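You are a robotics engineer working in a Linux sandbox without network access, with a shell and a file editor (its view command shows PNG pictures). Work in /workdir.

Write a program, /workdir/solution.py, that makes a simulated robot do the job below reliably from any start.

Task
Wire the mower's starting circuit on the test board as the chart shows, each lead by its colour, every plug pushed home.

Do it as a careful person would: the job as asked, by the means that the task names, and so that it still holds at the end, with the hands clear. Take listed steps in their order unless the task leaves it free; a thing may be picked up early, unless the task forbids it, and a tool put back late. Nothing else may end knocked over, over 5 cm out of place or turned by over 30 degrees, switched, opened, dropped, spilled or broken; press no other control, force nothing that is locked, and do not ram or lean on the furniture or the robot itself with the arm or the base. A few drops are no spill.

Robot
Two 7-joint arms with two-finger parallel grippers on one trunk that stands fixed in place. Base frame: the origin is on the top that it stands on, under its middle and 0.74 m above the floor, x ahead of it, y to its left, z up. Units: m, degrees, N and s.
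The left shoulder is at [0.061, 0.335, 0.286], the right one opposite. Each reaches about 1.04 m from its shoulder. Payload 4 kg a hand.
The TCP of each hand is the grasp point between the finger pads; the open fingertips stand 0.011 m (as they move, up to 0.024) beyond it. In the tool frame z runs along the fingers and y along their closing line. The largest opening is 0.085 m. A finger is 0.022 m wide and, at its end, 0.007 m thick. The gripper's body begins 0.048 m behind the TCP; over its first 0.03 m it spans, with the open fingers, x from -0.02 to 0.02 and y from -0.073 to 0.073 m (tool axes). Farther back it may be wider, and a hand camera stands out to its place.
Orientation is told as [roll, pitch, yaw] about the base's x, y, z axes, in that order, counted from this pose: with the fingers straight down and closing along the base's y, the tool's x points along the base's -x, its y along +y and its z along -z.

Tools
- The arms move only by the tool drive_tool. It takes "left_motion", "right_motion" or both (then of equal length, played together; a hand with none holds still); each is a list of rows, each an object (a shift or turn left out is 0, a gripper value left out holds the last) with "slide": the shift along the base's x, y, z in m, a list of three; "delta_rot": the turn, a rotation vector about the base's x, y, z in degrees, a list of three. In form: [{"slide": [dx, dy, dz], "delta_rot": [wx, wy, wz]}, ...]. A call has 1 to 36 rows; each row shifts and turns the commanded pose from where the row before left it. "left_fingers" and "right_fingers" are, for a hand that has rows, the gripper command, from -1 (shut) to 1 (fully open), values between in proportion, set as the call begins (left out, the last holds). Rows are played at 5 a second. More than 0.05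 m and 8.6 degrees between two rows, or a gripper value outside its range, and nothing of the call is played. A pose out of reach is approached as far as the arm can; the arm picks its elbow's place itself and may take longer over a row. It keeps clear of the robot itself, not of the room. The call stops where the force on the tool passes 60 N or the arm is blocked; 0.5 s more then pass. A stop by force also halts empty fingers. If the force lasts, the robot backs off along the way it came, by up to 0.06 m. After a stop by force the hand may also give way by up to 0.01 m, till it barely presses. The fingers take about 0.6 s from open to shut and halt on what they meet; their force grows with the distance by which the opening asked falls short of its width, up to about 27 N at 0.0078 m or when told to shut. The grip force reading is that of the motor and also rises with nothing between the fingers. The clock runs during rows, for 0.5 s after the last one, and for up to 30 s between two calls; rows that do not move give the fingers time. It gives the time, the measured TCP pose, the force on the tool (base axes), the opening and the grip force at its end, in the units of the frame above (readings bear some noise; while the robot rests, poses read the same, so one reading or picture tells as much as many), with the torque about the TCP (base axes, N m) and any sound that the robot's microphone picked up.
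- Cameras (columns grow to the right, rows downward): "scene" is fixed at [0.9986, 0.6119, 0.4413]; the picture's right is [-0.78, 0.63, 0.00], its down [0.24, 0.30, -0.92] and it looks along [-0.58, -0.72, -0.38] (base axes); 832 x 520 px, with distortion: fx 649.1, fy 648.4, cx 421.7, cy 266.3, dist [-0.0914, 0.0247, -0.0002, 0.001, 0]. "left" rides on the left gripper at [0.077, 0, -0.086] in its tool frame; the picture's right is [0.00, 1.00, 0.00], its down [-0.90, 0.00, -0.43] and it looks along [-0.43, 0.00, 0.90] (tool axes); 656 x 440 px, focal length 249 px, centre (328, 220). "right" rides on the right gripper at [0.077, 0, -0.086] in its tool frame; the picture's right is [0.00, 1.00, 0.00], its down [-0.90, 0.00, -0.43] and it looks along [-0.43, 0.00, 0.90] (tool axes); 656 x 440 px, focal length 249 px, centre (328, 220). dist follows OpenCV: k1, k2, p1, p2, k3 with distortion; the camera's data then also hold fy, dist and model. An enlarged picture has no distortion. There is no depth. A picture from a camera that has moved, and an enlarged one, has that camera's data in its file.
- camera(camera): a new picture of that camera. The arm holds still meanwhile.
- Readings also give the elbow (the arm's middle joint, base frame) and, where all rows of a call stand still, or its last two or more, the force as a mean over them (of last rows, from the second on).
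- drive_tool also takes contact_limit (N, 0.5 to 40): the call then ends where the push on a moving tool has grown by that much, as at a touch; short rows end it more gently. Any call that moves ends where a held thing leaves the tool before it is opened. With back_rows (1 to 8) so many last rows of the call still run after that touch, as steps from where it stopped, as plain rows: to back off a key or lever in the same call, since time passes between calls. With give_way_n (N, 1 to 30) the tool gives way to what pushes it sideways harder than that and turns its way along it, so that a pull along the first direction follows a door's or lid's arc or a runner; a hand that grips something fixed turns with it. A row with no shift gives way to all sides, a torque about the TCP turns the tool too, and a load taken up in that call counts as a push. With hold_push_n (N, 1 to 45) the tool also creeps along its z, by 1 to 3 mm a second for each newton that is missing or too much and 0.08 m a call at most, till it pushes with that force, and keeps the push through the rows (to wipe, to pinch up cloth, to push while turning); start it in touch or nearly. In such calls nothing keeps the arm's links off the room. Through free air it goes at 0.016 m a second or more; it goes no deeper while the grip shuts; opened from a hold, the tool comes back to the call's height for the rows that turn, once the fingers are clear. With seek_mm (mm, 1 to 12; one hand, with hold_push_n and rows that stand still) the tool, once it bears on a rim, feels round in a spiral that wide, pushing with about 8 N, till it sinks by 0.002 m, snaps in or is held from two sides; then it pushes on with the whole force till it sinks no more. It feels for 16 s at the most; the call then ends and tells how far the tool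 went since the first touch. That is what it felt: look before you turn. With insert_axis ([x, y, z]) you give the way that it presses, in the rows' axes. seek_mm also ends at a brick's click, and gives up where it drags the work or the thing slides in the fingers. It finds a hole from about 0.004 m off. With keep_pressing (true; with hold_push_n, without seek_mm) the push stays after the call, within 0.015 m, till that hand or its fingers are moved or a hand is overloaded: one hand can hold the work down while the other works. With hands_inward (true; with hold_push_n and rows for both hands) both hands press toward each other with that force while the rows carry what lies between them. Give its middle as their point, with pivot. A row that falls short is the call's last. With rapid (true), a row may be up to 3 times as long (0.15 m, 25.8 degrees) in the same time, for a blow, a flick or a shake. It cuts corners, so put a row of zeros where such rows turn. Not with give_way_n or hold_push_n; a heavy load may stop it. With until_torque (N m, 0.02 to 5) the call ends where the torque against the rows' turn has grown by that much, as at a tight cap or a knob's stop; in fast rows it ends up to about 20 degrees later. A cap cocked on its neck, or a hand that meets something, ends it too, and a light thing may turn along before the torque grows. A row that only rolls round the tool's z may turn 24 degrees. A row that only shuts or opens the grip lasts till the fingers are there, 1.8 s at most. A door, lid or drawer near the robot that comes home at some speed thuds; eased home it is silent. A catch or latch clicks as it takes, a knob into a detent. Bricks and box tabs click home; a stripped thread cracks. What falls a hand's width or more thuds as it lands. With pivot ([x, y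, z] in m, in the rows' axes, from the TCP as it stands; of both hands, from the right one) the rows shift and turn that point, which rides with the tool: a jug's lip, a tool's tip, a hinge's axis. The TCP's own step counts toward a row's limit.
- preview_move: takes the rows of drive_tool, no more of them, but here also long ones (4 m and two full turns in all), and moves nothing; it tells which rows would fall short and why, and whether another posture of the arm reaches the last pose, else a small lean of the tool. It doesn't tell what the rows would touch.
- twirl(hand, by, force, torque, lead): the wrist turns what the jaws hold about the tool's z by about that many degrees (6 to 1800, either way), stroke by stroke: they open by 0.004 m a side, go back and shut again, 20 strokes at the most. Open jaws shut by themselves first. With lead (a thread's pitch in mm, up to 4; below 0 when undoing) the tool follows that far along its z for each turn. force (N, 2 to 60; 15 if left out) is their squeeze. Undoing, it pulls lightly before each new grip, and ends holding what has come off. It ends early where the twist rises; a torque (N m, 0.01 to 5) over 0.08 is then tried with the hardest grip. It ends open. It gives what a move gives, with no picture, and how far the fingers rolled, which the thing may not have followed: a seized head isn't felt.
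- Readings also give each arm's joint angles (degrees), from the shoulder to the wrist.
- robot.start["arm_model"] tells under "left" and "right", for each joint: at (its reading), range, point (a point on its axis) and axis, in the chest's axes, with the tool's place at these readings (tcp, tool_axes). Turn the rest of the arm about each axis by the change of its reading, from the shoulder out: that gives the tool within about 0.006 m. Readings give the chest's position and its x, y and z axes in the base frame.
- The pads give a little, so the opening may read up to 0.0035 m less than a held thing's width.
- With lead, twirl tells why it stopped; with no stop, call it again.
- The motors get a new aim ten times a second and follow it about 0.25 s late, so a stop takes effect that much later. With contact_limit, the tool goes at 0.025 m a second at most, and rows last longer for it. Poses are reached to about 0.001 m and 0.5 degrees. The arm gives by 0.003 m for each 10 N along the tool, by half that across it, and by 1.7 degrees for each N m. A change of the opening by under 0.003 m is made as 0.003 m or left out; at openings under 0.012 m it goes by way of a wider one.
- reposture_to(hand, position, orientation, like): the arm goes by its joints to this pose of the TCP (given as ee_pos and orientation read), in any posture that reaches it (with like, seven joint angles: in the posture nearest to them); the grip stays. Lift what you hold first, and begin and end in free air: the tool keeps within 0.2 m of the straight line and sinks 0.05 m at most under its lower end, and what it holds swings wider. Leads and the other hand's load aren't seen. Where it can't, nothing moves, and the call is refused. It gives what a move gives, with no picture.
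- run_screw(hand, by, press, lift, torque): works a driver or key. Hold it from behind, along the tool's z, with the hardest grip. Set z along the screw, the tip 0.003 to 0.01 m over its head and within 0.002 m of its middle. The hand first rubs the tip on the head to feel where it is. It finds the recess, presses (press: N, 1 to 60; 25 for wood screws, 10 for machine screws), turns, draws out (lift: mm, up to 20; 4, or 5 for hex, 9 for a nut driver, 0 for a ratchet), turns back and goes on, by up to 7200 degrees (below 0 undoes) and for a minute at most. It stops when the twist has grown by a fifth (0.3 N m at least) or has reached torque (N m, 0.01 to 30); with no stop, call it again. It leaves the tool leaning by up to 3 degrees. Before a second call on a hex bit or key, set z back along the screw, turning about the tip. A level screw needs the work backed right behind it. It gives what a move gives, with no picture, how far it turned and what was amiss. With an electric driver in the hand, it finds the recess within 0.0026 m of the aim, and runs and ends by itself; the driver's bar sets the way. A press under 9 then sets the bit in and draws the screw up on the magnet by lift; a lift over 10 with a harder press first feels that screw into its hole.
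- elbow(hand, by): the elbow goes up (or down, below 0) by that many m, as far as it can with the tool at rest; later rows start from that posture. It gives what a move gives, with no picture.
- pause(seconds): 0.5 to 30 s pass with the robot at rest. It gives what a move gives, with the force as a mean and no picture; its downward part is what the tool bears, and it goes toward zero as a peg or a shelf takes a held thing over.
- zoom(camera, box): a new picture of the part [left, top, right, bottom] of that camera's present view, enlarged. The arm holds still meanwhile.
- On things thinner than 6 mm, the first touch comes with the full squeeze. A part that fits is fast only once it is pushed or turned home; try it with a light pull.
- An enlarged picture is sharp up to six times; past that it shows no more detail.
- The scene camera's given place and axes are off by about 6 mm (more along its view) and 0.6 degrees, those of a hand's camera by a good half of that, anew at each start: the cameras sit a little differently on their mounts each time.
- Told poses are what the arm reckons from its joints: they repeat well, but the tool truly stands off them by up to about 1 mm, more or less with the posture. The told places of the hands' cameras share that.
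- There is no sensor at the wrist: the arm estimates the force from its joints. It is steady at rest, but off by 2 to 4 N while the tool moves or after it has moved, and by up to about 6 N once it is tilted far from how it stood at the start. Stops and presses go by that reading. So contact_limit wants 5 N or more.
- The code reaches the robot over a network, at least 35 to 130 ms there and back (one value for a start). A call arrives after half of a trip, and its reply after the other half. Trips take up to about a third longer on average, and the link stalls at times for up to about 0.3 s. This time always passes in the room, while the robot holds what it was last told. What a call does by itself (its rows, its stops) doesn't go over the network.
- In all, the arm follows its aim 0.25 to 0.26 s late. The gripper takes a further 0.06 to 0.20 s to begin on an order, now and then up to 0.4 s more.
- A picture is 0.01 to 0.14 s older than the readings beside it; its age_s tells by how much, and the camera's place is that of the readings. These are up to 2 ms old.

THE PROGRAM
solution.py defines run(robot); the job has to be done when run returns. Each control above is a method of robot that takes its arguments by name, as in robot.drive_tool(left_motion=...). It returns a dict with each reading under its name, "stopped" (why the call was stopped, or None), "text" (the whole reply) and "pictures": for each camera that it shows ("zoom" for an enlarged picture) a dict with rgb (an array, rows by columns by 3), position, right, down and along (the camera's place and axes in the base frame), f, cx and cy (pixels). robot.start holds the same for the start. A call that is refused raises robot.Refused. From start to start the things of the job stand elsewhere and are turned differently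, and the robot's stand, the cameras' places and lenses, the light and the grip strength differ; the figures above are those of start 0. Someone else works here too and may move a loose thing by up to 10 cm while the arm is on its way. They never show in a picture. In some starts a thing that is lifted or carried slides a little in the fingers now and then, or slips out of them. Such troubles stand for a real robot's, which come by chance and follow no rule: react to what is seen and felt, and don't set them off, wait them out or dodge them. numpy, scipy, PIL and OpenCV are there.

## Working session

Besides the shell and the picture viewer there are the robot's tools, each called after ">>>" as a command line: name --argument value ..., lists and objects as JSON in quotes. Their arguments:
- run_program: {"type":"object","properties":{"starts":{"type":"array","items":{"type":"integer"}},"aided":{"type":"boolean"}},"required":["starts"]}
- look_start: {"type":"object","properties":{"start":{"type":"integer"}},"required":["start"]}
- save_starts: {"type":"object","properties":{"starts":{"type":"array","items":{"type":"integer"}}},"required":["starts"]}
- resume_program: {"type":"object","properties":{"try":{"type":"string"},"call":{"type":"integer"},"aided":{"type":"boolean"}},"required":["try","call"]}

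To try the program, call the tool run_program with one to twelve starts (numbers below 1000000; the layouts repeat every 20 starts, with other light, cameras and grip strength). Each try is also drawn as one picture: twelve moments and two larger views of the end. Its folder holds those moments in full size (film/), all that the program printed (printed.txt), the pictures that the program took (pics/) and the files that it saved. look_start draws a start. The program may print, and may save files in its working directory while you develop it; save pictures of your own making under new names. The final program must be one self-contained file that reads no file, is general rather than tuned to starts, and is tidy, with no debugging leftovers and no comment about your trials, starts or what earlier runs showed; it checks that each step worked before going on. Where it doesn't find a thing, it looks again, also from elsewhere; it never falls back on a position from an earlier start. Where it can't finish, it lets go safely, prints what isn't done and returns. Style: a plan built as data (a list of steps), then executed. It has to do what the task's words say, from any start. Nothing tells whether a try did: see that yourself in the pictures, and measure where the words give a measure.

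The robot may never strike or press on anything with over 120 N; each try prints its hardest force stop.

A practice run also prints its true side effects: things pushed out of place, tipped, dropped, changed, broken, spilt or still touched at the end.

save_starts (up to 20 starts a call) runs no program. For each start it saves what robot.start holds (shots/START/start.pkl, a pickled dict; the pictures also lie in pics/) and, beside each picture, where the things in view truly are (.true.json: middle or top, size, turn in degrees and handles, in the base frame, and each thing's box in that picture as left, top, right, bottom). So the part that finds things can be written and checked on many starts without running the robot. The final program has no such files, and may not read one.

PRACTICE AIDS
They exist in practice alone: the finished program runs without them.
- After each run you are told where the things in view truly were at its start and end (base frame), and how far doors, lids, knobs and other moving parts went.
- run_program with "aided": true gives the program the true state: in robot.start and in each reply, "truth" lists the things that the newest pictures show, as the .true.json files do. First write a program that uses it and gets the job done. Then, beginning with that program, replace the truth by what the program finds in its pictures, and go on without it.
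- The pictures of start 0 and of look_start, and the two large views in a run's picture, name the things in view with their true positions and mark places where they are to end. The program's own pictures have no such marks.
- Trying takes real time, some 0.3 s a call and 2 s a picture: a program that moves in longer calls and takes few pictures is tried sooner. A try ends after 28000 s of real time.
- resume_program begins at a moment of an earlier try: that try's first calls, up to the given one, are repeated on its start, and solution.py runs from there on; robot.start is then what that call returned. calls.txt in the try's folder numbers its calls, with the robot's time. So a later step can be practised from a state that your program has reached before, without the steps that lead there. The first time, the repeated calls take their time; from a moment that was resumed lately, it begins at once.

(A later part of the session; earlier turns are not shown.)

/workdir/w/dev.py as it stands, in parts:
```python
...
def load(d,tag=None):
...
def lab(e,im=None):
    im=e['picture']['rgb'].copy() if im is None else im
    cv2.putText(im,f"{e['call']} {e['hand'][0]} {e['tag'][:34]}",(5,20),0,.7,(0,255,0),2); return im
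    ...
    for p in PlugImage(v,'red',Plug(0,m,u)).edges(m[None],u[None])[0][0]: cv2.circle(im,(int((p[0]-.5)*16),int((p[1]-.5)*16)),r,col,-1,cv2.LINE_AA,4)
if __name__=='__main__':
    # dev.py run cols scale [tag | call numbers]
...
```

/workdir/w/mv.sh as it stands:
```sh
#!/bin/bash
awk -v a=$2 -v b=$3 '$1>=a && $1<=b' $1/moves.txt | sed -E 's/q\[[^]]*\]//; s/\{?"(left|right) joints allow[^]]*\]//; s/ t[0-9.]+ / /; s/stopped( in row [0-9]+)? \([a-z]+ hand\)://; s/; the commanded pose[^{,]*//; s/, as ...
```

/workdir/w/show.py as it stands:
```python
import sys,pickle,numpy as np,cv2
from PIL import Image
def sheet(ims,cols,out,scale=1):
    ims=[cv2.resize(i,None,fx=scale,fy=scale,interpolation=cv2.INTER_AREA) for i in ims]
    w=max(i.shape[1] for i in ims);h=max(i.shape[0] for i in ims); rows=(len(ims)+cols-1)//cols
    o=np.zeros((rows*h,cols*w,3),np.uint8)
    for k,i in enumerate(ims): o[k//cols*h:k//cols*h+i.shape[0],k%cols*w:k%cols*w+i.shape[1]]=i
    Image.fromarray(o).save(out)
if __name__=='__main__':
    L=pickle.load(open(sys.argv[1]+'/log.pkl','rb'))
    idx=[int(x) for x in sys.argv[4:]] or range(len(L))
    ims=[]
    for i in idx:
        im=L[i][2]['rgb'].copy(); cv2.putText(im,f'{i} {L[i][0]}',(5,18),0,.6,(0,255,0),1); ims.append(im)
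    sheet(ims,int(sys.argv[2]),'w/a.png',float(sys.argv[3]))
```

View /workdir/w/a.png

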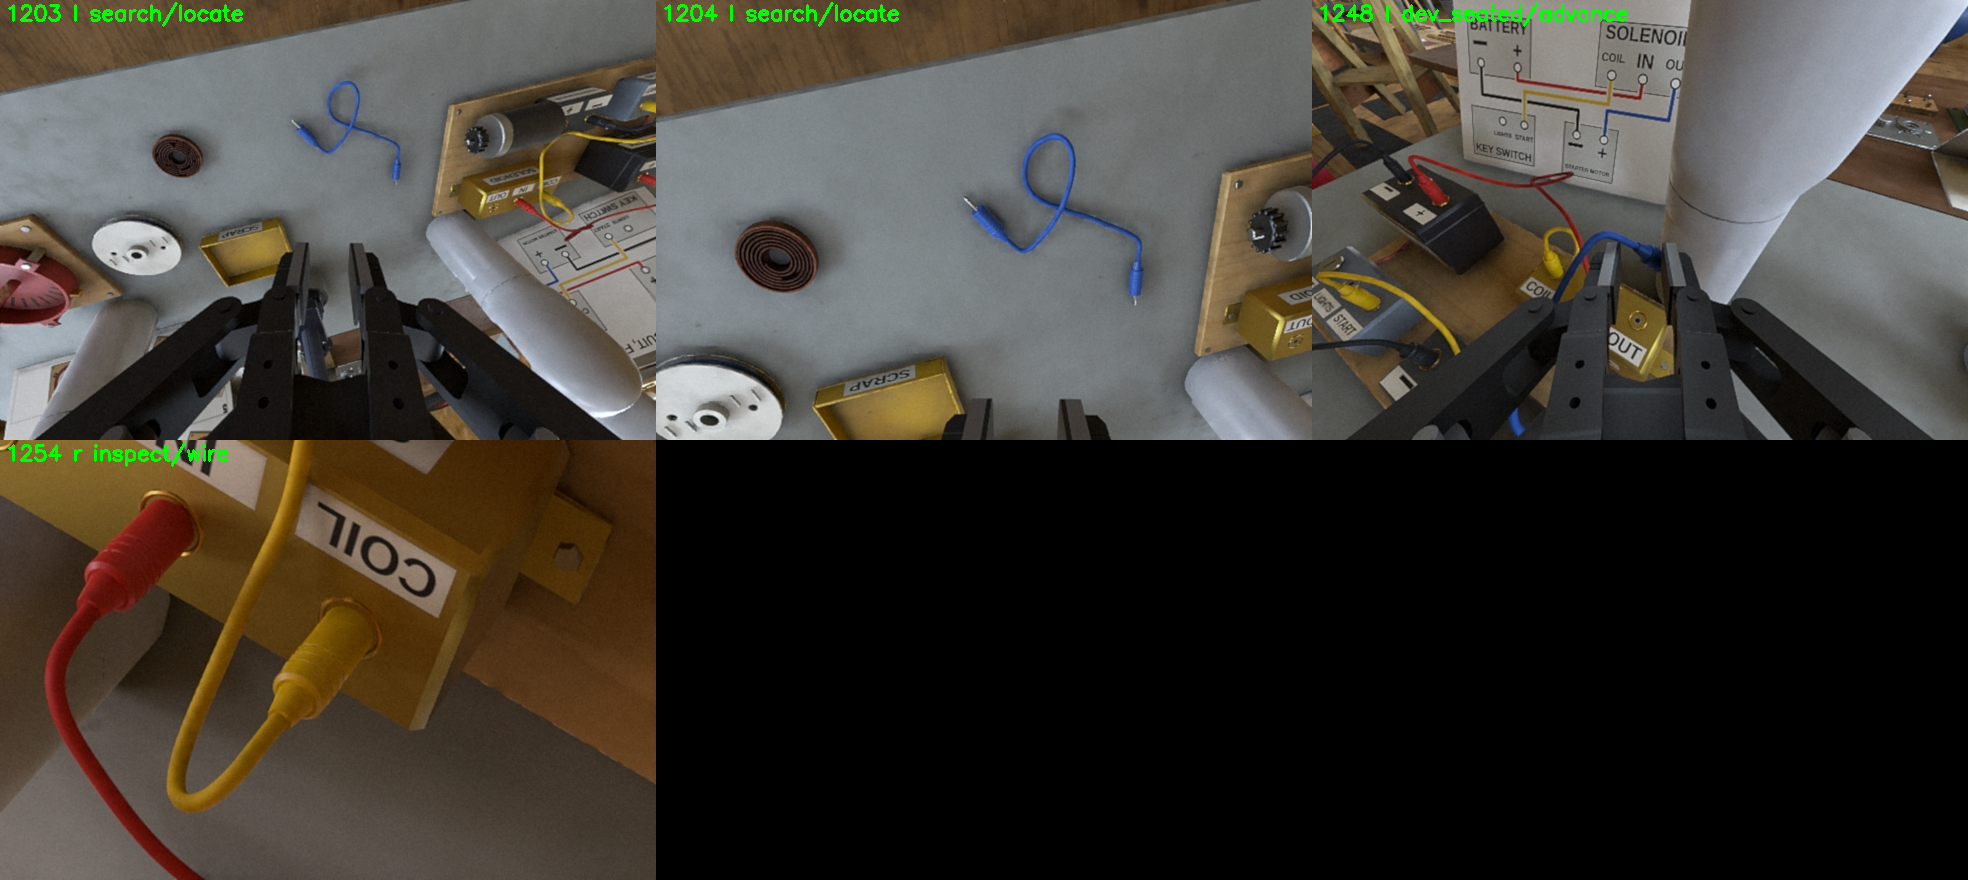

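```bash
cd /workdir; cat > w/pics.py <<'EOF'
import sys; sys.argv0=sys.argv; 
exec(open('/workdir/w/dev.py').read().split("if __name__")[0])
cols=int(sys.argv[1]); sc=float(sys.argv[2]); ims=[]
for a in sys.argv[3:]:
    r,cs=a.split(':'); d=glob.glob(f'/workdir/runs/{r}')[0] if '_' in r else sorted(glob.glob(f'/workdir/runs/*_start{r}'))[-1]
    L=load(d)
    for c in cs.split(','):
        e=min(L,key=lambda e:abs(e['call']-int(c))); im=lab(e); cv2.putText(im,r,(5,45),0,.7,(0,255,0),2); ims.append(cv2.resize(im,(656,440)))
sheet(ims,cols,'/workdir/w/a.png',sc)
EOF
python3 w/pics.py 3 0.9 711:324,344,365 716:327,344,370 718:329,350,360; w/mv.sh runs/040_start718 345 362 200
```

```text
345 repos left [0.2452, -0.2199, 0.2328] [-0.1, 2.6, 42.2] F[0.5, -0.2, -1.7] op 0.0119 42.9  [ 1. -0.  2.  0. -1.  0.  1.]  {'head pan, tilt': [-37.8, 61.7]}
346 repos left [0.2558, -0.255, 0.2321] [0.0, 15.2, 50.5] F[-0.2, -1.0, -0.7] op 0.0119 42.9  [ 0. -0.  1.  0. -1. -0.  1.]  {'head pan, tilt': [-37.8, 61.7]}
347 repos left [0.2635, -0.2893, 0.2298] [0.2, 27.8, 58.8] F[0.2, -1.4, -2.0] op 0.0119 42.4  [ 0. -0.  1.  0. -1. -0.  1.]  {'head pan, tilt': [-37.8, 61.7]}
348 repos left [0.2704, -0.3244, 0.1761] [-0.1, 40.6, 66.7] F[-1.8, -2.5, -1.8] op 0.0119 42.8  [ 2. -0.  3. -0. -2.  1.  1.]  {'head pan, tilt': [-37.8, 61.7]}
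349 repos left [0.271, -0.3274, 0.1218] [0.3, 52.9, 75.0] F[-0.6, -4.4, -0.7] op 0.0119 42.6  [ 1. -0.  2.  0. -1.  1.  0.]  {'head pan, tilt': [-37.8, 61.7]}
350 drive left [0.2706, -0.3298, 0.1058] [-0.5, 61.3, 74.7] F[0.2, -2.6, -0.2] op 0.0119 43.3    , 'head pan, tilt': [-37.8, 61.7]}
353 drive left [0.27, -0.3329, 0.0969] [0.3, 71.3, 75.3] F[-0.5, -1.9, -0.6] op 0.0119 42.7    , 'head pan, tilt': [-37.8, 61.7]}
354 drive left [0.2702, -0.3332, 0.0964] [-0.1, 70.9, 75.0] F[-0.3, -2.4, 0.8] op 0.0119 43.2    the force on the tool changed by as much as was asked, as far along as the tool got , 'head pan, tilt':
355 drive left [0.2701, -0.3329, 0.1013] [0.6, 71.3, 75.7] F[-0.4, -2.5, -1.2] op 0.0119 42.7    , 'head pan, tilt': [-37.8, 61.7]}
357 drive left [0.27, -0.3306, 0.1053] [-0.6, 76.2, 74.7] F[-0.8, -0.8, 18.6] op 0.0119 42.7    , 'head pan, tilt': [-37.8, 61.7]}
358 drive left [0.2704, -0.3307, 0.1053] [1.7, 76.2, 77.1] F[-3.7, 2.1, 36.5] op 0.0119 42.5    , 'head pan, tilt': [-37.8, 61.7]}
359 drive left [0.2704, -0.3304, 0.1065] [0.0, 77.0, 75.6] F[-5.3, 1.0, 52.7] op 0.0119 42.5    , 'head pan, tilt': [-37.8, 61.7]}
360 drive left [0.2707, -0.3303, 0.1066] [0.5, 77.1, 76.3] F[-0.2, -4.2, -0.2] op 0.0119 43.3    the force on the tool changed by as much as was asked, as far along as the tool got , 'head pan, tilt':
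361 drive left [0.2707, -0.3301, 0.1116] [0.5, 77.2, 76.2] F[-0.3, -3.0, -1.5] op 0.0119 42.4    , 'head pan, tilt': [-37.8, 61.7]}
```

View /workdir/w/a.png

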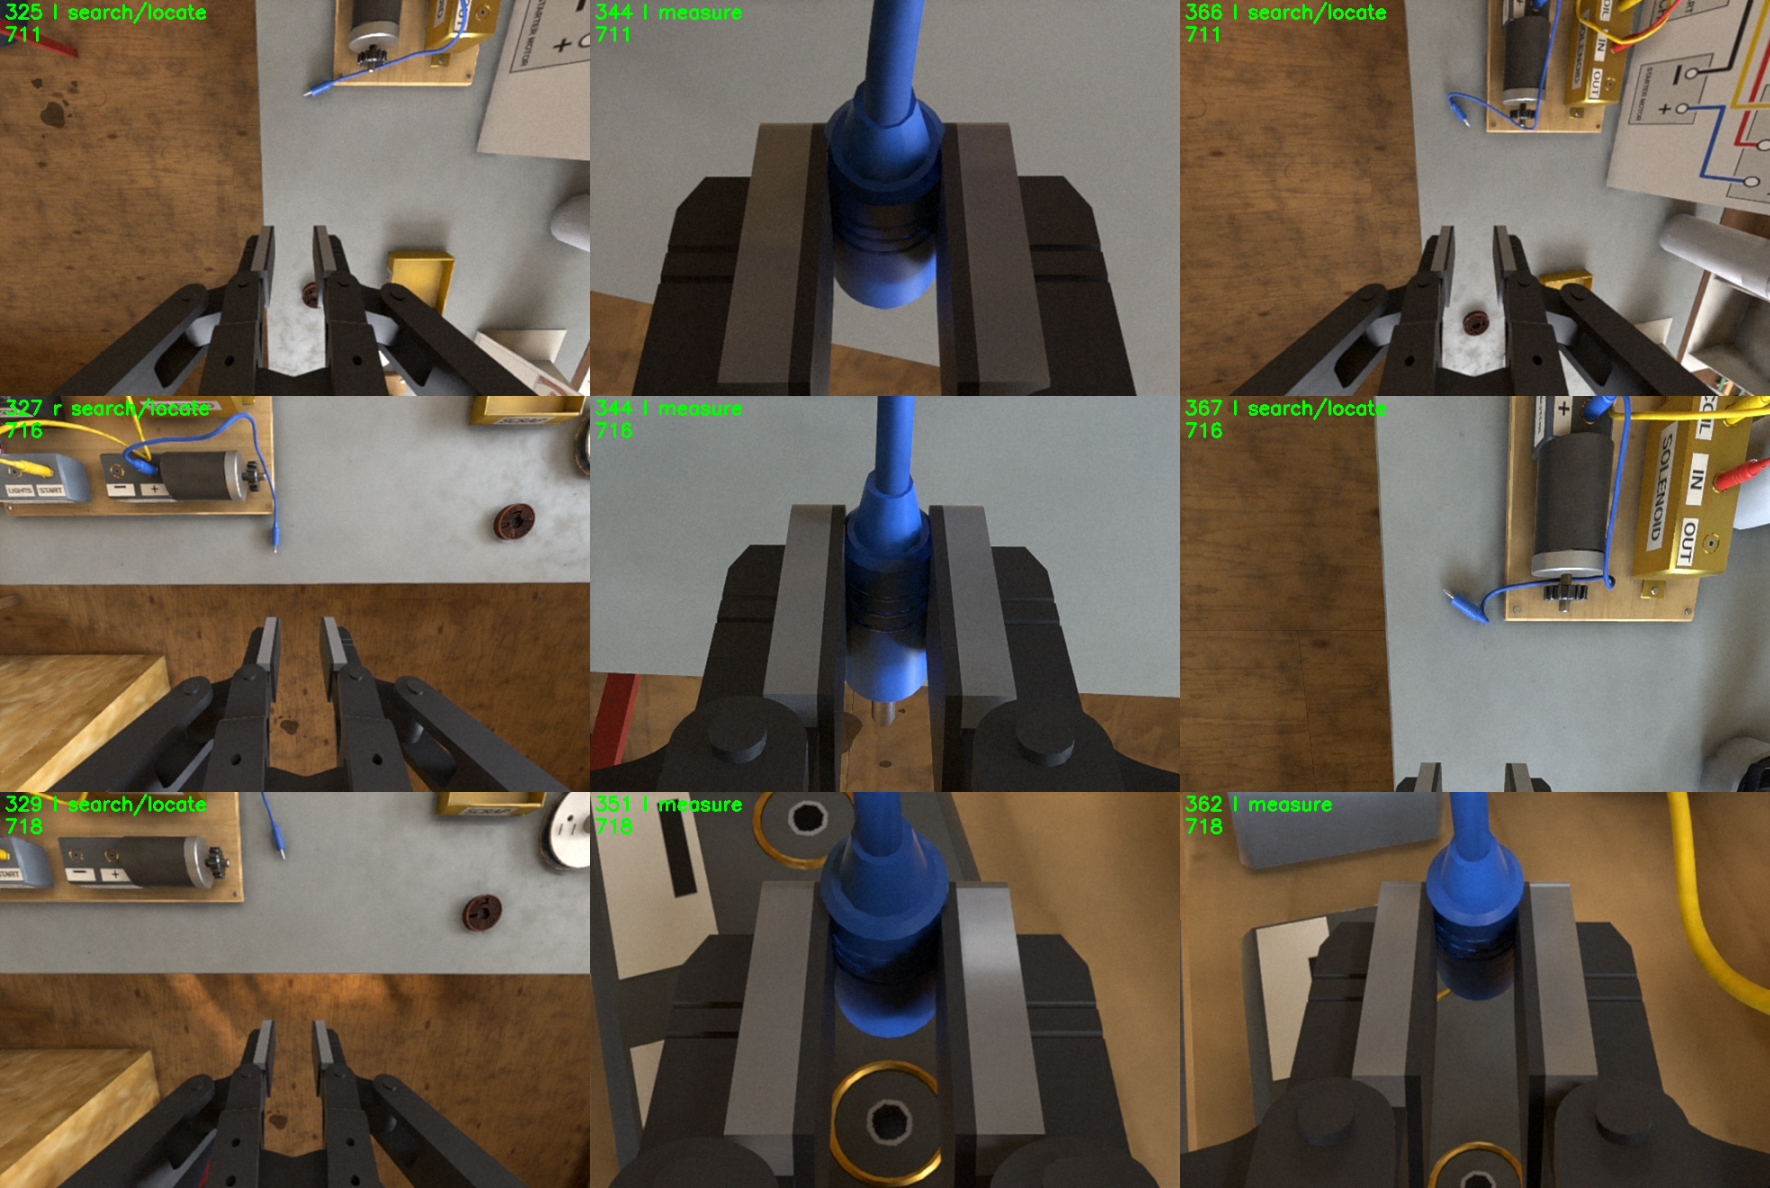

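```bash
cd /workdir; wc -l src/*; cat src/a_model.py
```

```text
   176 src/a_model.py
   320 src/b_vision.py
   322 src/b_vision2.py
   173 src/c_arm.py
   249 src/d_rig.py
   283 src/e_plan.py
   346 src/e_touch.py
   465 src/f_job.py
    41 src/g_run.py
   232 src/z_dev.py
  2607 total
"""Wire the mower's starting circuit as its chart shows.

The leads lie flat and the sockets face up. A plug is therefore taken with the hand leaning over its
cord, stood upright by tipping the hand the other way, lined up by the hand's camera and pushed in
till it snaps. Where the arm can't lean like that, the plug is first laid down in a better place.
Lengths are in metres, angles in radians, unless a name says otherwise.
"""
import copy
from collections import Counter, namedtuple
from contextlib import contextmanager

import cv2
import numpy as np
from scipy.ndimage import distance_transform_edt, map_coordinates
from scipy.optimize import least_squares
from scipy.spatial.transform import Rotation

DEG = np.pi / 180
UP = np.array([0.0, 0.0, 1.0])
HANDS = ("left", "right")

# ---------------------------------------------------------------------------------------------
# The things. Board frame: origin under the plate's middle, x to its front, y toward the solenoid.
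# ---------------------------------------------------------------------------------------------

BOARD_BOXES = [  # least corner, greatest corner, material
    ((-0.105, -0.210, 0.000), (0.105, 0.210, 0.012), "wood"),
    ((-0.080, -0.193, 0.012), (-0.009, -0.079, 0.098), "dark"),
    ((-0.077, 0.030, 0.012), (-0.025, 0.168, 0.072), "brass"),
    ((0.031, -0.193, 0.012), (0.085, -0.067, 0.052), "grey"),
    ((0.031, -0.016, 0.012), (0.085, 0.072, 0.052), "dark"),
    ((0.028, 0.072, 0.012), (0.088, 0.174, 0.074), "dark"),
    ((0.040, 0.174, 0.024), (0.076, 0.196, 0.061), "dark"),
]
SOCKETS = {
    "battery -": (-0.0521, -0.1698, 0.098), "battery +": (-0.0521, -0.1018, 0.098),
    "solenoid COIL": (-0.0567, 0.053, 0.072), "solenoid IN": (-0.0567, 0.099, 0.072),
    "solenoid OUT": (-0.0567, 0.145, 0.072),
    "switch LIGHTS": (0.0528, -0.1309, 0.052), "switch START": (0.0528, -0.0889, 0.052),
    "motor -": (0.053, 0.0059, 0.052), "motor +": (0.053, 0.0519, 0.052),
}
RING_RADIUS, BUSHING_RADIUS = 0.0073, 0.003  # round each socket's hole
LABEL_OFFSET = (0.023, 0.0, 0.00025)  # from a socket to the middle of its white label
LABEL_HALF = (0.0071, 0.0181)

# The chart is a leaning panel; places on it are (across from its middle, up from its foot).
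CHART_HALF_WIDTH, CHART_HEIGHT, CHART_DEPTH, CHART_SLOPE = 0.21, 0.30, 0.193, 62 * DEG
CHART_TERMINALS = {
    "battery -": (-0.1595, 0.174), "battery +": (-0.0885, 0.174),
    "solenoid COIL": (0.072, 0.180), "solenoid IN": (0.120, 0.180), "solenoid OUT": (0.168, 0.180),
    "switch LIGHTS": (-0.120, 0.087), "switch START": (-0.076, 0.087),
    "motor -": (0.0235, 0.087), "motor +": (0.072, 0.087),
}
CHART_FRAMES = [(-0.184, 0.157, -0.0645, 0.240), (0.047, 0.163, 0.193, 0.246),
                (-0.186, 0.019, -0.055, 0.104), (0.001, 0.019, 0.095, 0.104)]
CHART_TEXTS = [(-0.185, 0.278, 0.185, 0.292), (-0.177, 0.219, -0.072, 0.234), (0.057, 0.224, 0.183, 0.241),
               (0.054, 0.196, 0.186, 0.208), (-0.180, 0.025, -0.062, 0.039), (0.006, 0.029, 0.088, 0.036),
               (-0.139, 0.060, -0.058, 0.068), (-0.172, 0.200, -0.146, 0.205), (0.011, 0.068, 0.037, 0.073)]

COLOURS = ("yellow", "red", "blue", "black")  # in this order the fewest leads get in the hand's way
PLUG_RADIUS, PLUG_FACE, PLUG_TIP = 0.006, 0.015, 0.029  # its face and its pin's tip, from its middle
OPEN, WIDE = 0.022, 0.085  # the fingers' opening for taking a plug, and their widest
LEAD_SPARE = 0.19  # a lead is this much longer than the way between its sockets


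class Trouble(Exception):
    """A step didn't work out; the message says how."""


class Stuck(Trouble):
    """A plug can't be found, or can't be handled where it is."""


class Snagged(Trouble):
    """Something has stopped an arm."""


class Askew(Trouble):
    """Seen from close by, a plug doesn't lie as the move to it supposes."""

    def __init__(self, plug):
        super().__init__("its plug lies askew")
        self.plug = plug


# ---------------------------------------------------------------------------------------------
# Geometry
# ---------------------------------------------------------------------------------------------

def unit(v):
    return v / (np.linalg.norm(v, axis=-1, keepdims=True) + 1e-12)


def wrap(angle):
    return (angle + np.pi) % (2 * np.pi) - np.pi


def heading(angle):
    return np.stack([np.cos(angle), np.sin(angle), np.zeros_like(angle)], -1)


def bearing(v):
    return np.arctan2(v[..., 1], v[..., 0])


def spin(axis, angle):
    """Rotation matrices about the coordinate axis 0, 1 or 2."""
    angle = np.asarray(angle, float)
    i, j = (axis + 1) % 3, (axis + 2) % 3
    m = np.zeros(angle.shape + (3, 3))
    m[..., axis, axis] = 1
    m[..., i, i] = m[..., j, j] = np.cos(angle)
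    m[..., j, i] = np.sin(angle)
    m[..., i, j] = -np.sin(angle)
    return m


def turned(rotation, v):
    return (rotation @ np.asarray(v, float)[..., None])[..., 0]


def transposed(rotation):
    return np.swapaxes(rotation, -1, -2)


def grid(*axes):
    """Every combination of the values, a row each."""
    return np.stack(np.meshgrid(*axes, indexing="ij"), -1).reshape(-1, len(axes))


def span(half, step):
    n = int(round(half / step))
    return np.arange(-n, n + 1) * step


def placed(pose, points):
    """Points of a thing that stands at pose (x, y, yaw), in the base frame; poses may be many."""
    pose = np.asarray(pose, float)
    shift = np.concatenate([pose[..., :2], np.zeros_like(pose[..., :1])], -1)
    moved = np.asarray(points, float) @ transposed(spin(2, pose[..., 2]))
    return moved + (shift[..., None, :] if pose.ndim > 1 else shift)


def relative(pose, points):
    return (points - [pose[0], pose[1], 0]) @ spin(2, pose[2])


def box_distance(points, low, high):
    outside = np.maximum(np.subtract(low, points), np.subtract(points, high))
    return np.linalg.norm(np.maximum(outside, 0), axis=-1) + np.minimum(outside.max(-1), 0)


def segment_distance(points, a, b):
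    t = np.clip((points - a) @ (b - a) / ((b - a) @ (b - a) + 1e-12), 0, 1)
    return np.linalg.norm(points - a - t[..., None] * (b - a), axis=-1)


def hidden_by_board(board, eye, points):
    """Which of the points the board's parts hide from the eye."""
    eye, points = relative(board, eye), relative(board, points)
    way = points - eye
    way = np.where(np.abs(way) < 1e-9, 1e-9, way)
    hidden = np.zeros(points.shape[:-1], bool)
    for low, high, _ in BOARD_BOXES:
        a, b = (low - eye) / way, (high - eye) / way
        enter, leave = np.minimum(a, b).max(-1), np.maximum(a, b).min(-1)
        hidden |= (enter < leave) & (enter < 0.995) & (leave > 0)
    return hidden


def on_chart(across, up):
    """Places on the chart's panel in the chart's frame (origin at the middle of its foot, x to its front)."""
    across, up = np.broadcast_arrays(across, up)
    return np.stack([-up * np.cos(CHART_SLOPE), across, up * np.sin(CHART_SLOPE)], -1)
```

```bash
cd /workdir; cat src/e_plan.py
```

```text
# ---------------------------------------------------------------------------------------------
# Planning how to handle a plug. A state is eight numbers: the held plug's middle, its yaw, its
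# pitch (pin down) and the grip: the hand's lean over the cord; its roll, which is 0 with the camera
# toward the pin and pi with the camera toward the cord; and how far it is set back from the pin.
# A way is a row of states.
# ---------------------------------------------------------------------------------------------

UPRIGHT_GRIPS = np.r_[grid([41, 48], [0], [0]), grid([15, 23, 30, 37], [180], [0]),  # these reach a socket
                      [(15, 180, 7), (23, 180, 4.5), (30, 180, 3.5)]] * [DEG, DEG, 0.001]
LYING_GRIPS = np.r_[UPRIGHT_GRIPS, DEG * grid([-25, 0, 25], [0], [0]), DEG * grid([-40, -20, 0], [180], [0])]
PRESSING_GRIPS = DEG * np.r_[grid([20, 30, 45, 60], [180], [0]), grid([45, 60], [0], [0])]
PROUD = 0.007  # how high a plug stands in its socket before it is pushed home
HOVER = 0.012  # the pin's height over a socket while the camera lines it up
GRIPPED = 3  # a move's first states lead up to the plug; at this one it is gripped, at the next one lifted
Move = namedtuple("Move", "cost hand states joints")
NO_MOVE = Move(np.inf, None, None, None)


def plug_frames(states):
    return spin(2, states[..., 3]) @ spin(1, states[..., 4])


def tool_poses(states):
    """The tool's positions and rotations. The pads' lowest corners reach just past the plug's axis."""
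    frame, lean = plug_frames(states), states[..., 5]
    rotation = frame @ spin(1, -lean) @ DOWNWARD @ spin(2, states[..., 6])
    ahead = np.sign(lean) * (0.009 - PAD_HALF * np.cos(lean)) - states[..., 7]
    height = PAD_HALF * np.abs(np.sin(lean)) + 0.001 - PLUG_RADIUS
    tip = states[..., :3] + ahead[..., None] * frame[..., 0] + height[..., None] * frame[..., 2]
    return tip - rotation @ FINGERTIP, rotation


def state_of(plug):
    return np.r_[plug.middle, bearing(plug.axis), -np.arcsin(plug.axis[2]), 0, 0, 0]


def upright(hole):
    return np.r_[hole + UP * PLUG_FACE, 0, np.pi / 2, 0, 0, 0]


def stands_up(state):
    return state[4] > 60 * DEG


def moved(states, by):
    return states + np.concatenate([by, np.zeros(np.shape(by)[:-1] + (5,))], -1)


def raised(states, height):
    return moved(states, height * UP)


def tail(states):
    """Where the cord can begin to bend."""
    return states[..., :3] - 0.05 * plug_frames(states)[..., 0]


def carry(starts, ends, hanging):
    """Ways from each start to each end, turning either way where the turn is wide. They pass at several heights;
    with hanging, up over the lead's own middle, so high that it hangs free and then comes to lie behind the plug.
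    Gives the ways and, for each, which start and end it joins."""
    rises = [0.0] if hanging else [0.01, 0.04, 0.1]
    pairs = grid(np.arange(len(starts)), np.arange(len(ends)), np.arange(len(rises)), [0, 1])
    first, last = starts[pairs[:, 0]], ends[pairs[:, 1]].copy()
    turn = wrap(last[:, 3] - first[:, 3])
    turn -= 2 * np.pi * np.sign(turn) * pairs[:, 3]
    last[:, 3] = first[:, 3] + turn
    t = np.linspace(0, 1, 10 if hanging else 8)
    ways = first[:, None] + t[:, None] * (last - first)[:, None]
    if hanging:
        share = np.array([0, 0, 0, 0.1, 0.5, 0.9, 1, 1, 1, 1])
        behind = sum(np.array(backs)[:, None] * plug_frames(states[:, None])[..., :2, 0] for states, backs in (
            (first, [0, 0.06, 0.1, 0.1, 0.05, 0, 0, 0, 0, 0]), (last, [0, 0, 0, 0, 0.07, 0.14, 0.14, 0.1, 0.04, 0])))
        ways[:, 1:-1, 2] = [0.2, 0.32, 0.44, 0.48, 0.44, 0.32, 0.22, 0.12]
    else:
        share, behind = np.clip(1.3 * t - 0.15, 0, 1), 0
        level = np.maximum(first[:, 2], last[:, 2]) + np.take(rises, pairs[:, 2])
        ways[:, 1:-1, 2] = level[:, None]
        ways[:, 1, 2] = np.minimum(level, first[:, 2] + 0.09)
        ways[:, -2, 2] = np.where(last[:, 2] > first[:, 2], (level + last[:, 2]) / 2, level)
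    ways[..., :2] = first[:, None, :2] + share[:, None] * (last - first)[:, None, :2] - behind
    kept = (pairs[:, 3] == 0) | ((np.abs(turn) > np.pi) & (np.abs(turn) < 240 * DEG))
    return ways[kept], pairs[kept, 0], pairs[kept, 1]


def best_move(moves):
    return min([NO_MOVE, *moves], key=lambda move: move.cost)


class Planner:
    """Plans the moves of one plug of a lead, given the state of its other plug, if that is known.
    whim is how much chance has a say, so that a move that failed isn't simply made again."""

    def __init__(self, rig, table, colour, length, partner, whim):
        self.rig, self.room, self.table, self.colour = rig, rig.room, table, colour
        self.length, self.partner, self.whim = length, partner, whim
        self.anchored = partner is not None and stands_up(partner)

    def chance(self, count):
        return self.rig.random.uniform(0, self.whim, count)

    def shortfall(self, states):
        """By how much the cord is too short to reach to these states without pulling."""
        if self.partner is None:
            return np.full(states.shape[:-1], -1.0)
        return np.linalg.norm(tail(states) - tail(self.partner), axis=-1) + 0.11 - self.length

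    def trailing(self, state):
        """Where a plug that lies in this state may be expected once its partner is in its socket."""
        away = (state - self.partner)[:3] * [1, 1, 0]
        reach = np.sqrt((self.length - 0.085) ** 2 - (self.partner[2] + 0.04) ** 2) - 0.03
        middle = self.partner[:2] + unit(away)[:2] * min(np.linalg.norm(away), reach)
        return np.r_[middle, PLUG_RADIUS, bearing(2 * unit(away) + heading(state[3])), 0, 0, 0, 0]

    def rate(self, hand, ways, cost=0.0, start=None):
        """The ways' costs with the hand's, the arm's and the cord's share, and the joint angles along them."""
        shortfall = self.shortfall(ways).max(1)
        cost = cost + (2 * crowding(0.02 - shortfall, 0.05) if self.anchored else 8 * np.maximum(shortfall, 0))
        position, rotation = tool_poses(ways)
        feasible = np.isfinite(cost)
        nearness = self.room.hand_cost(hand, position[feasible], rotation[feasible], hand_balls(OPEN))
        cost[feasible] += nearness.max(1) + nearness.mean(1)
        return self.rig.rate(hand, position, rotation, cost, start, 0.03)

    def pick(self, hand, ways, costs):
        """The best of these ways, which have these costs so far, as a move."""
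        costs, joints = self.rate(hand, ways, costs, self.rig.joints(hand))
        return Move(costs.min(), hand, ways[costs.argmin()], joints[costs.argmin()])

    def approach(self, states):
        """Ways up to a plug: to one that stands, along the fingers; to one that lies, by two places that give
        the camera a clear sight of it, then over it and down."""
        if stands_up(states[0]):
            back = np.array([0.06, 0.055, 0.03, 0])[:, None] * tool_poses(states)[1][:, None, :, 2]
            return moved(states[:, None], np.outer([0.06, 0.01, 0, 0], UP) - back)
        aside = heading(states[:, 3] + np.pi / 2)
        aside *= 0.035 * np.sign((aside[:, :2] * (states[:, :2] - self.room.board[:2])).sum(1))[:, None]
        over = moved(states, 0.065 * UP - 0.0175 * (1 + np.cos(states[:, 6:7])) * heading(states[:, 3]))
        return np.stack([moved(over, aside), over, raised(states, 0.04), states], 1)

    def carry_cost(self, ways):
        """The cost of twisting the cord, of passing close over the board and of dragging a loose plug up to it."""
        inner, last = ways[:, 1:-1], ways[:, -1]
        ends = inner[..., None, :3] + np.outer([0, PLUG_TIP], [1, 0, 0]) @ transposed(plug_frames(inner))
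        clearance = (self.room.low_things(ends) - [PLUG_RADIUS, 0.002]).min((1, 2))
        lifted = (ways[..., 2].max(1) - last[:, 2]) * (stands_up(last.T) & (not self.anchored))
        return 0.15 * (last[:, 3] - ways[:, 0, 3]) ** 2 + 2 * crowding(clearance - 0.005, 0.03 if self.anchored else 0.02) + 20 * lifted

    def grips(self, hand, state, grips, count, seating=False):
        """The best few states of the hand at the plug in this state, their own costs and their whole costs.
        With seating, the hand brings the plug there; else it comes to take it."""
        turns = np.arange(24) * 15 * DEG if stands_up(state) else span(14 * DEG, 7 * DEG)
        turn = np.tile(turns, len(grips))
        states = np.c_[state[:5] + np.outer(turn, np.eye(5)[3]), np.repeat(grips, len(turns), 0)]
        costs = self.chance(len(states)) + 0.6 * (states[:, 7] > 0)
        if not stands_up(state):
            costs += 8 * turn ** 2 + 0.3 * np.abs(states[:, 5])
        elif self.partner is not None:  # the cord should leave away from the hand
            costs += 0.8 * np.maximum(np.cos(turn - bearing(self.partner[:3] - state[:3])) + 0.2, 0) ** 2
        ways = np.stack([raised(states, 0.05), states], 1) if seating else self.approach(states)
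        totals = self.rate(hand, ways, costs)[0]
        best = cheapest(totals, count)
        return states[best], costs[best], totals[best]

    def seats(self, hand, socket, grip, count):
        return self.grips(hand, raised(upright(self.room.socket(socket)), PROUD), [grip], count, seating=True)

    def best_way(self, hand, starts, ends, drop, cost=0.0, hanging=False):
        """The best move that takes the plug at one of the starts and brings it down by drop to one of the ends."""
        (starts, start_costs), (ends, end_costs) = starts[:2], ends[:2]
        if not len(starts) or not len(ends):
            return NO_MOVE
        ways, first, last = carry(raised(starts, 0.04), raised(ends, drop), hanging)
        costs = cost + start_costs[first] + end_costs[last] + self.carry_cost(ways)
        ways = np.concatenate([self.approach(starts[first]), ways, raised(ways[:, -1:], -drop)], 1)
        return self.pick(hand, ways, costs)

    def to_socket(self, state, socket):
        """The best move of the plug from this state straight into the socket."""
        moves, drop = [], PLUG_TIP - PLUG_FACE - PROUD + HOVER + 0.015 * self.anchored
        for hand in HANDS:
            for grip in UPRIGHT_GRIPS:
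                starts = self.grips(hand, state, [grip], 2)
                if len(starts[0]):
                    cost = 3 * (grip[0] - 30 * DEG) ** 2  # a level hand pushes poorly
                    moves.append(self.best_way(hand, starts, self.seats(hand, socket, grip, 10), drop, cost))
        return best_move(moves)

    def to_standing(self, socket, height=2 * PROUD, turn=0.0):
        """The best move of an empty hand up to the plug in this socket, that high on it, and round it by turn."""
        moves = []
        for hand in HANDS:
            states, costs, _ = self.grips(hand, raised(upright(self.room.socket(socket)), height), PRESSING_GRIPS, 30)
            if len(states):
                ways = np.concatenate([self.approach(states), states[:, None] + turn * np.eye(8)[3]], 1)
                reach = np.linalg.norm(states[0, :3] - self.rig.arms[hand].shoulder)
                costs += 2 * (states[:, 5] - 55 * DEG) ** 2 + 10 * max(reach - 0.7, 0)  # a stretched arm pushes weakly
                moves.append(self.pick(hand, ways, costs))
        return best_move(moves)

    def ease(self, state, socket):
        """A quick guess at the cost of the best move from this state straight into the socket."""
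        costs = [np.inf]
        for hand in HANDS:
            for grip in UPRIGHT_GRIPS:
                start, end = self.grips(hand, state, [grip], 1)[2], self.seats(hand, socket, grip, 1)[2]
                costs += list(start + end) if len(start) and len(end) else []
        return min(costs)

    def onward(self, spots, socket):
        """For each spot, the cost of going on from there into the socket, also if the plug turns a little."""
        costs = np.full(len(spots), np.inf)
        for hand in HANDS:
            for grip in UPRIGHT_GRIPS:
                seat = self.seats(hand, socket, grip, 1)[2]
                if len(seat):
                    gripped = np.c_[spots[:, :5], np.tile(grip, (len(spots), 1))][:, None]
                    gripped = gripped + np.outer([-12 * DEG, 0, 12 * DEG], np.eye(8)[3])
                    costs = np.minimum(costs, self.rate(hand, gripped)[0] + seat)
        return costs

    def bare_spots(self, yaws):
        """States of the plug on bare table, with these yaws."""
        places = placed(self.room.board, grid(span(0.2, 0.02), span(0.6, 0.02), [PLUG_RADIUS]))
        places = places[self.table.free_round(places, self.colour) > 0.02]
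        return np.c_[np.repeat(places, len(yaws), 0), np.tile(grid(yaws, [0], [0], [0], [0]), (len(places), 1))]

    def room_along(self, spots, distances):
        """How far the table is bare round the plug's line, at these distances ahead of it."""
        points = spots[:, None, :3] + np.array(distances)[:, None] * heading(spots[:, 3:4])
        return self.table.free_round(points, self.colour).min(1)

    def to_spot(self, state, socket, handles=()):
        """The best move of the plug to a spot, with its cord at ease, from where it can go into the socket.
        Handles are states of pieces of its cord; if there are any, it is towed by one of them."""
        spots = self.bare_spots(span(45 * DEG, 15 * DEG))
        costs = 2 * spots[:, 3] ** 2 + 2 * np.linalg.norm(spots[:, :3] - state[:3], axis=1)
        spots[:, 3] += bearing(spots[:, :3] - (state if self.partner is None else self.partner)[:3])
        costs += 2 * crowding(self.room_along(spots, [-0.04, -0.015, 0.015]) - 0.012, 0.035)
        shortfall = self.shortfall(spots)
        costs += 10 * np.abs(shortfall + 0.02)
        if self.anchored:
            costs += crowding(0.005 - shortfall, 0.01)
        else:  # a loose lead swings round with its plug, and mustn't swing off the table
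            costs += 15 * crowding(self.table.inland(spots[:, :3]) - 0.04, 0.08)
        best = cheapest(costs, 1000)
        spots, costs = spots[best], costs[best] + self.onward(spots[best], socket)
        if not handles:
            return self.lay(state, spots, costs)
        moves, turns = [], plug_frames(spots) @ plug_frames(state).T
        for handle in handles:
            ends = spots + np.c_[turns @ (handle - state)[:3], np.tile((handle - state)[3:], (len(spots), 1))]
            moves.append(self.lay(handle, ends, costs + wrap(spots[:, 3] - state[3]) ** 2 + 20 * np.linalg.norm((handle - state)[:3])))
        return best_move(moves)

    def lay_out(self, state, sockets):
        """The best move that lifts the whole lead by this plug and lays it out on bare table."""
        spots = self.bare_spots(np.arange(24) * 15 * DEG)
        costs = 6 * crowding(self.room_along(spots, np.linspace(-0.24, 0.03, 10)) - 0.01, 0.07)
        best = cheapest(costs, 1500)
        spots, costs, onward = spots[best], costs[best], 8
        far_ends = spots[:, :3] - 0.18 * heading(spots[:, 3])
        for socket in sockets:
            distance = np.linalg.norm(far_ends - self.room.socket(socket), axis=1)
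            onward = np.minimum(onward, 0.5 * self.onward(spots, socket) + 20 * np.maximum(distance - 0.22, 0))
        return self.lay(state, spots, costs + onward, hanging=True)

    def lay(self, state, spots, costs, hanging=False):
        """The best move of the plug from this state to one of the spots, which have these costs."""
        best, left, moves = [], costs + self.chance(len(costs)), []
        while len(best) < 40 and np.isfinite(left).any():  # the cheapest spots that differ from one another
            best.append(left.argmin())
            change = spots - spots[best[-1]]
            left[(np.linalg.norm(change[:, :2], axis=1) < 0.03) & (np.abs(wrap(change[:, 3])) < 25 * DEG)] = np.inf
        for hand in HANDS if best else ():
            starts = self.grips(hand, state, UPRIGHT_GRIPS if stands_up(state) else LYING_GRIPS, 8)
            for start, cost in zip(*starts[:2]):
                ends = np.c_[spots[best, :5], np.tile(start[5:], (len(best), 1))]
                few = cheapest(self.rate(hand, ends[:, None], costs[best])[0], 8)
                moves.append(self.best_way(hand, (start[None], cost[None]), (ends[few], costs[best][few]), 0.04, 0, hanging))
        return best_move(moves)
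```

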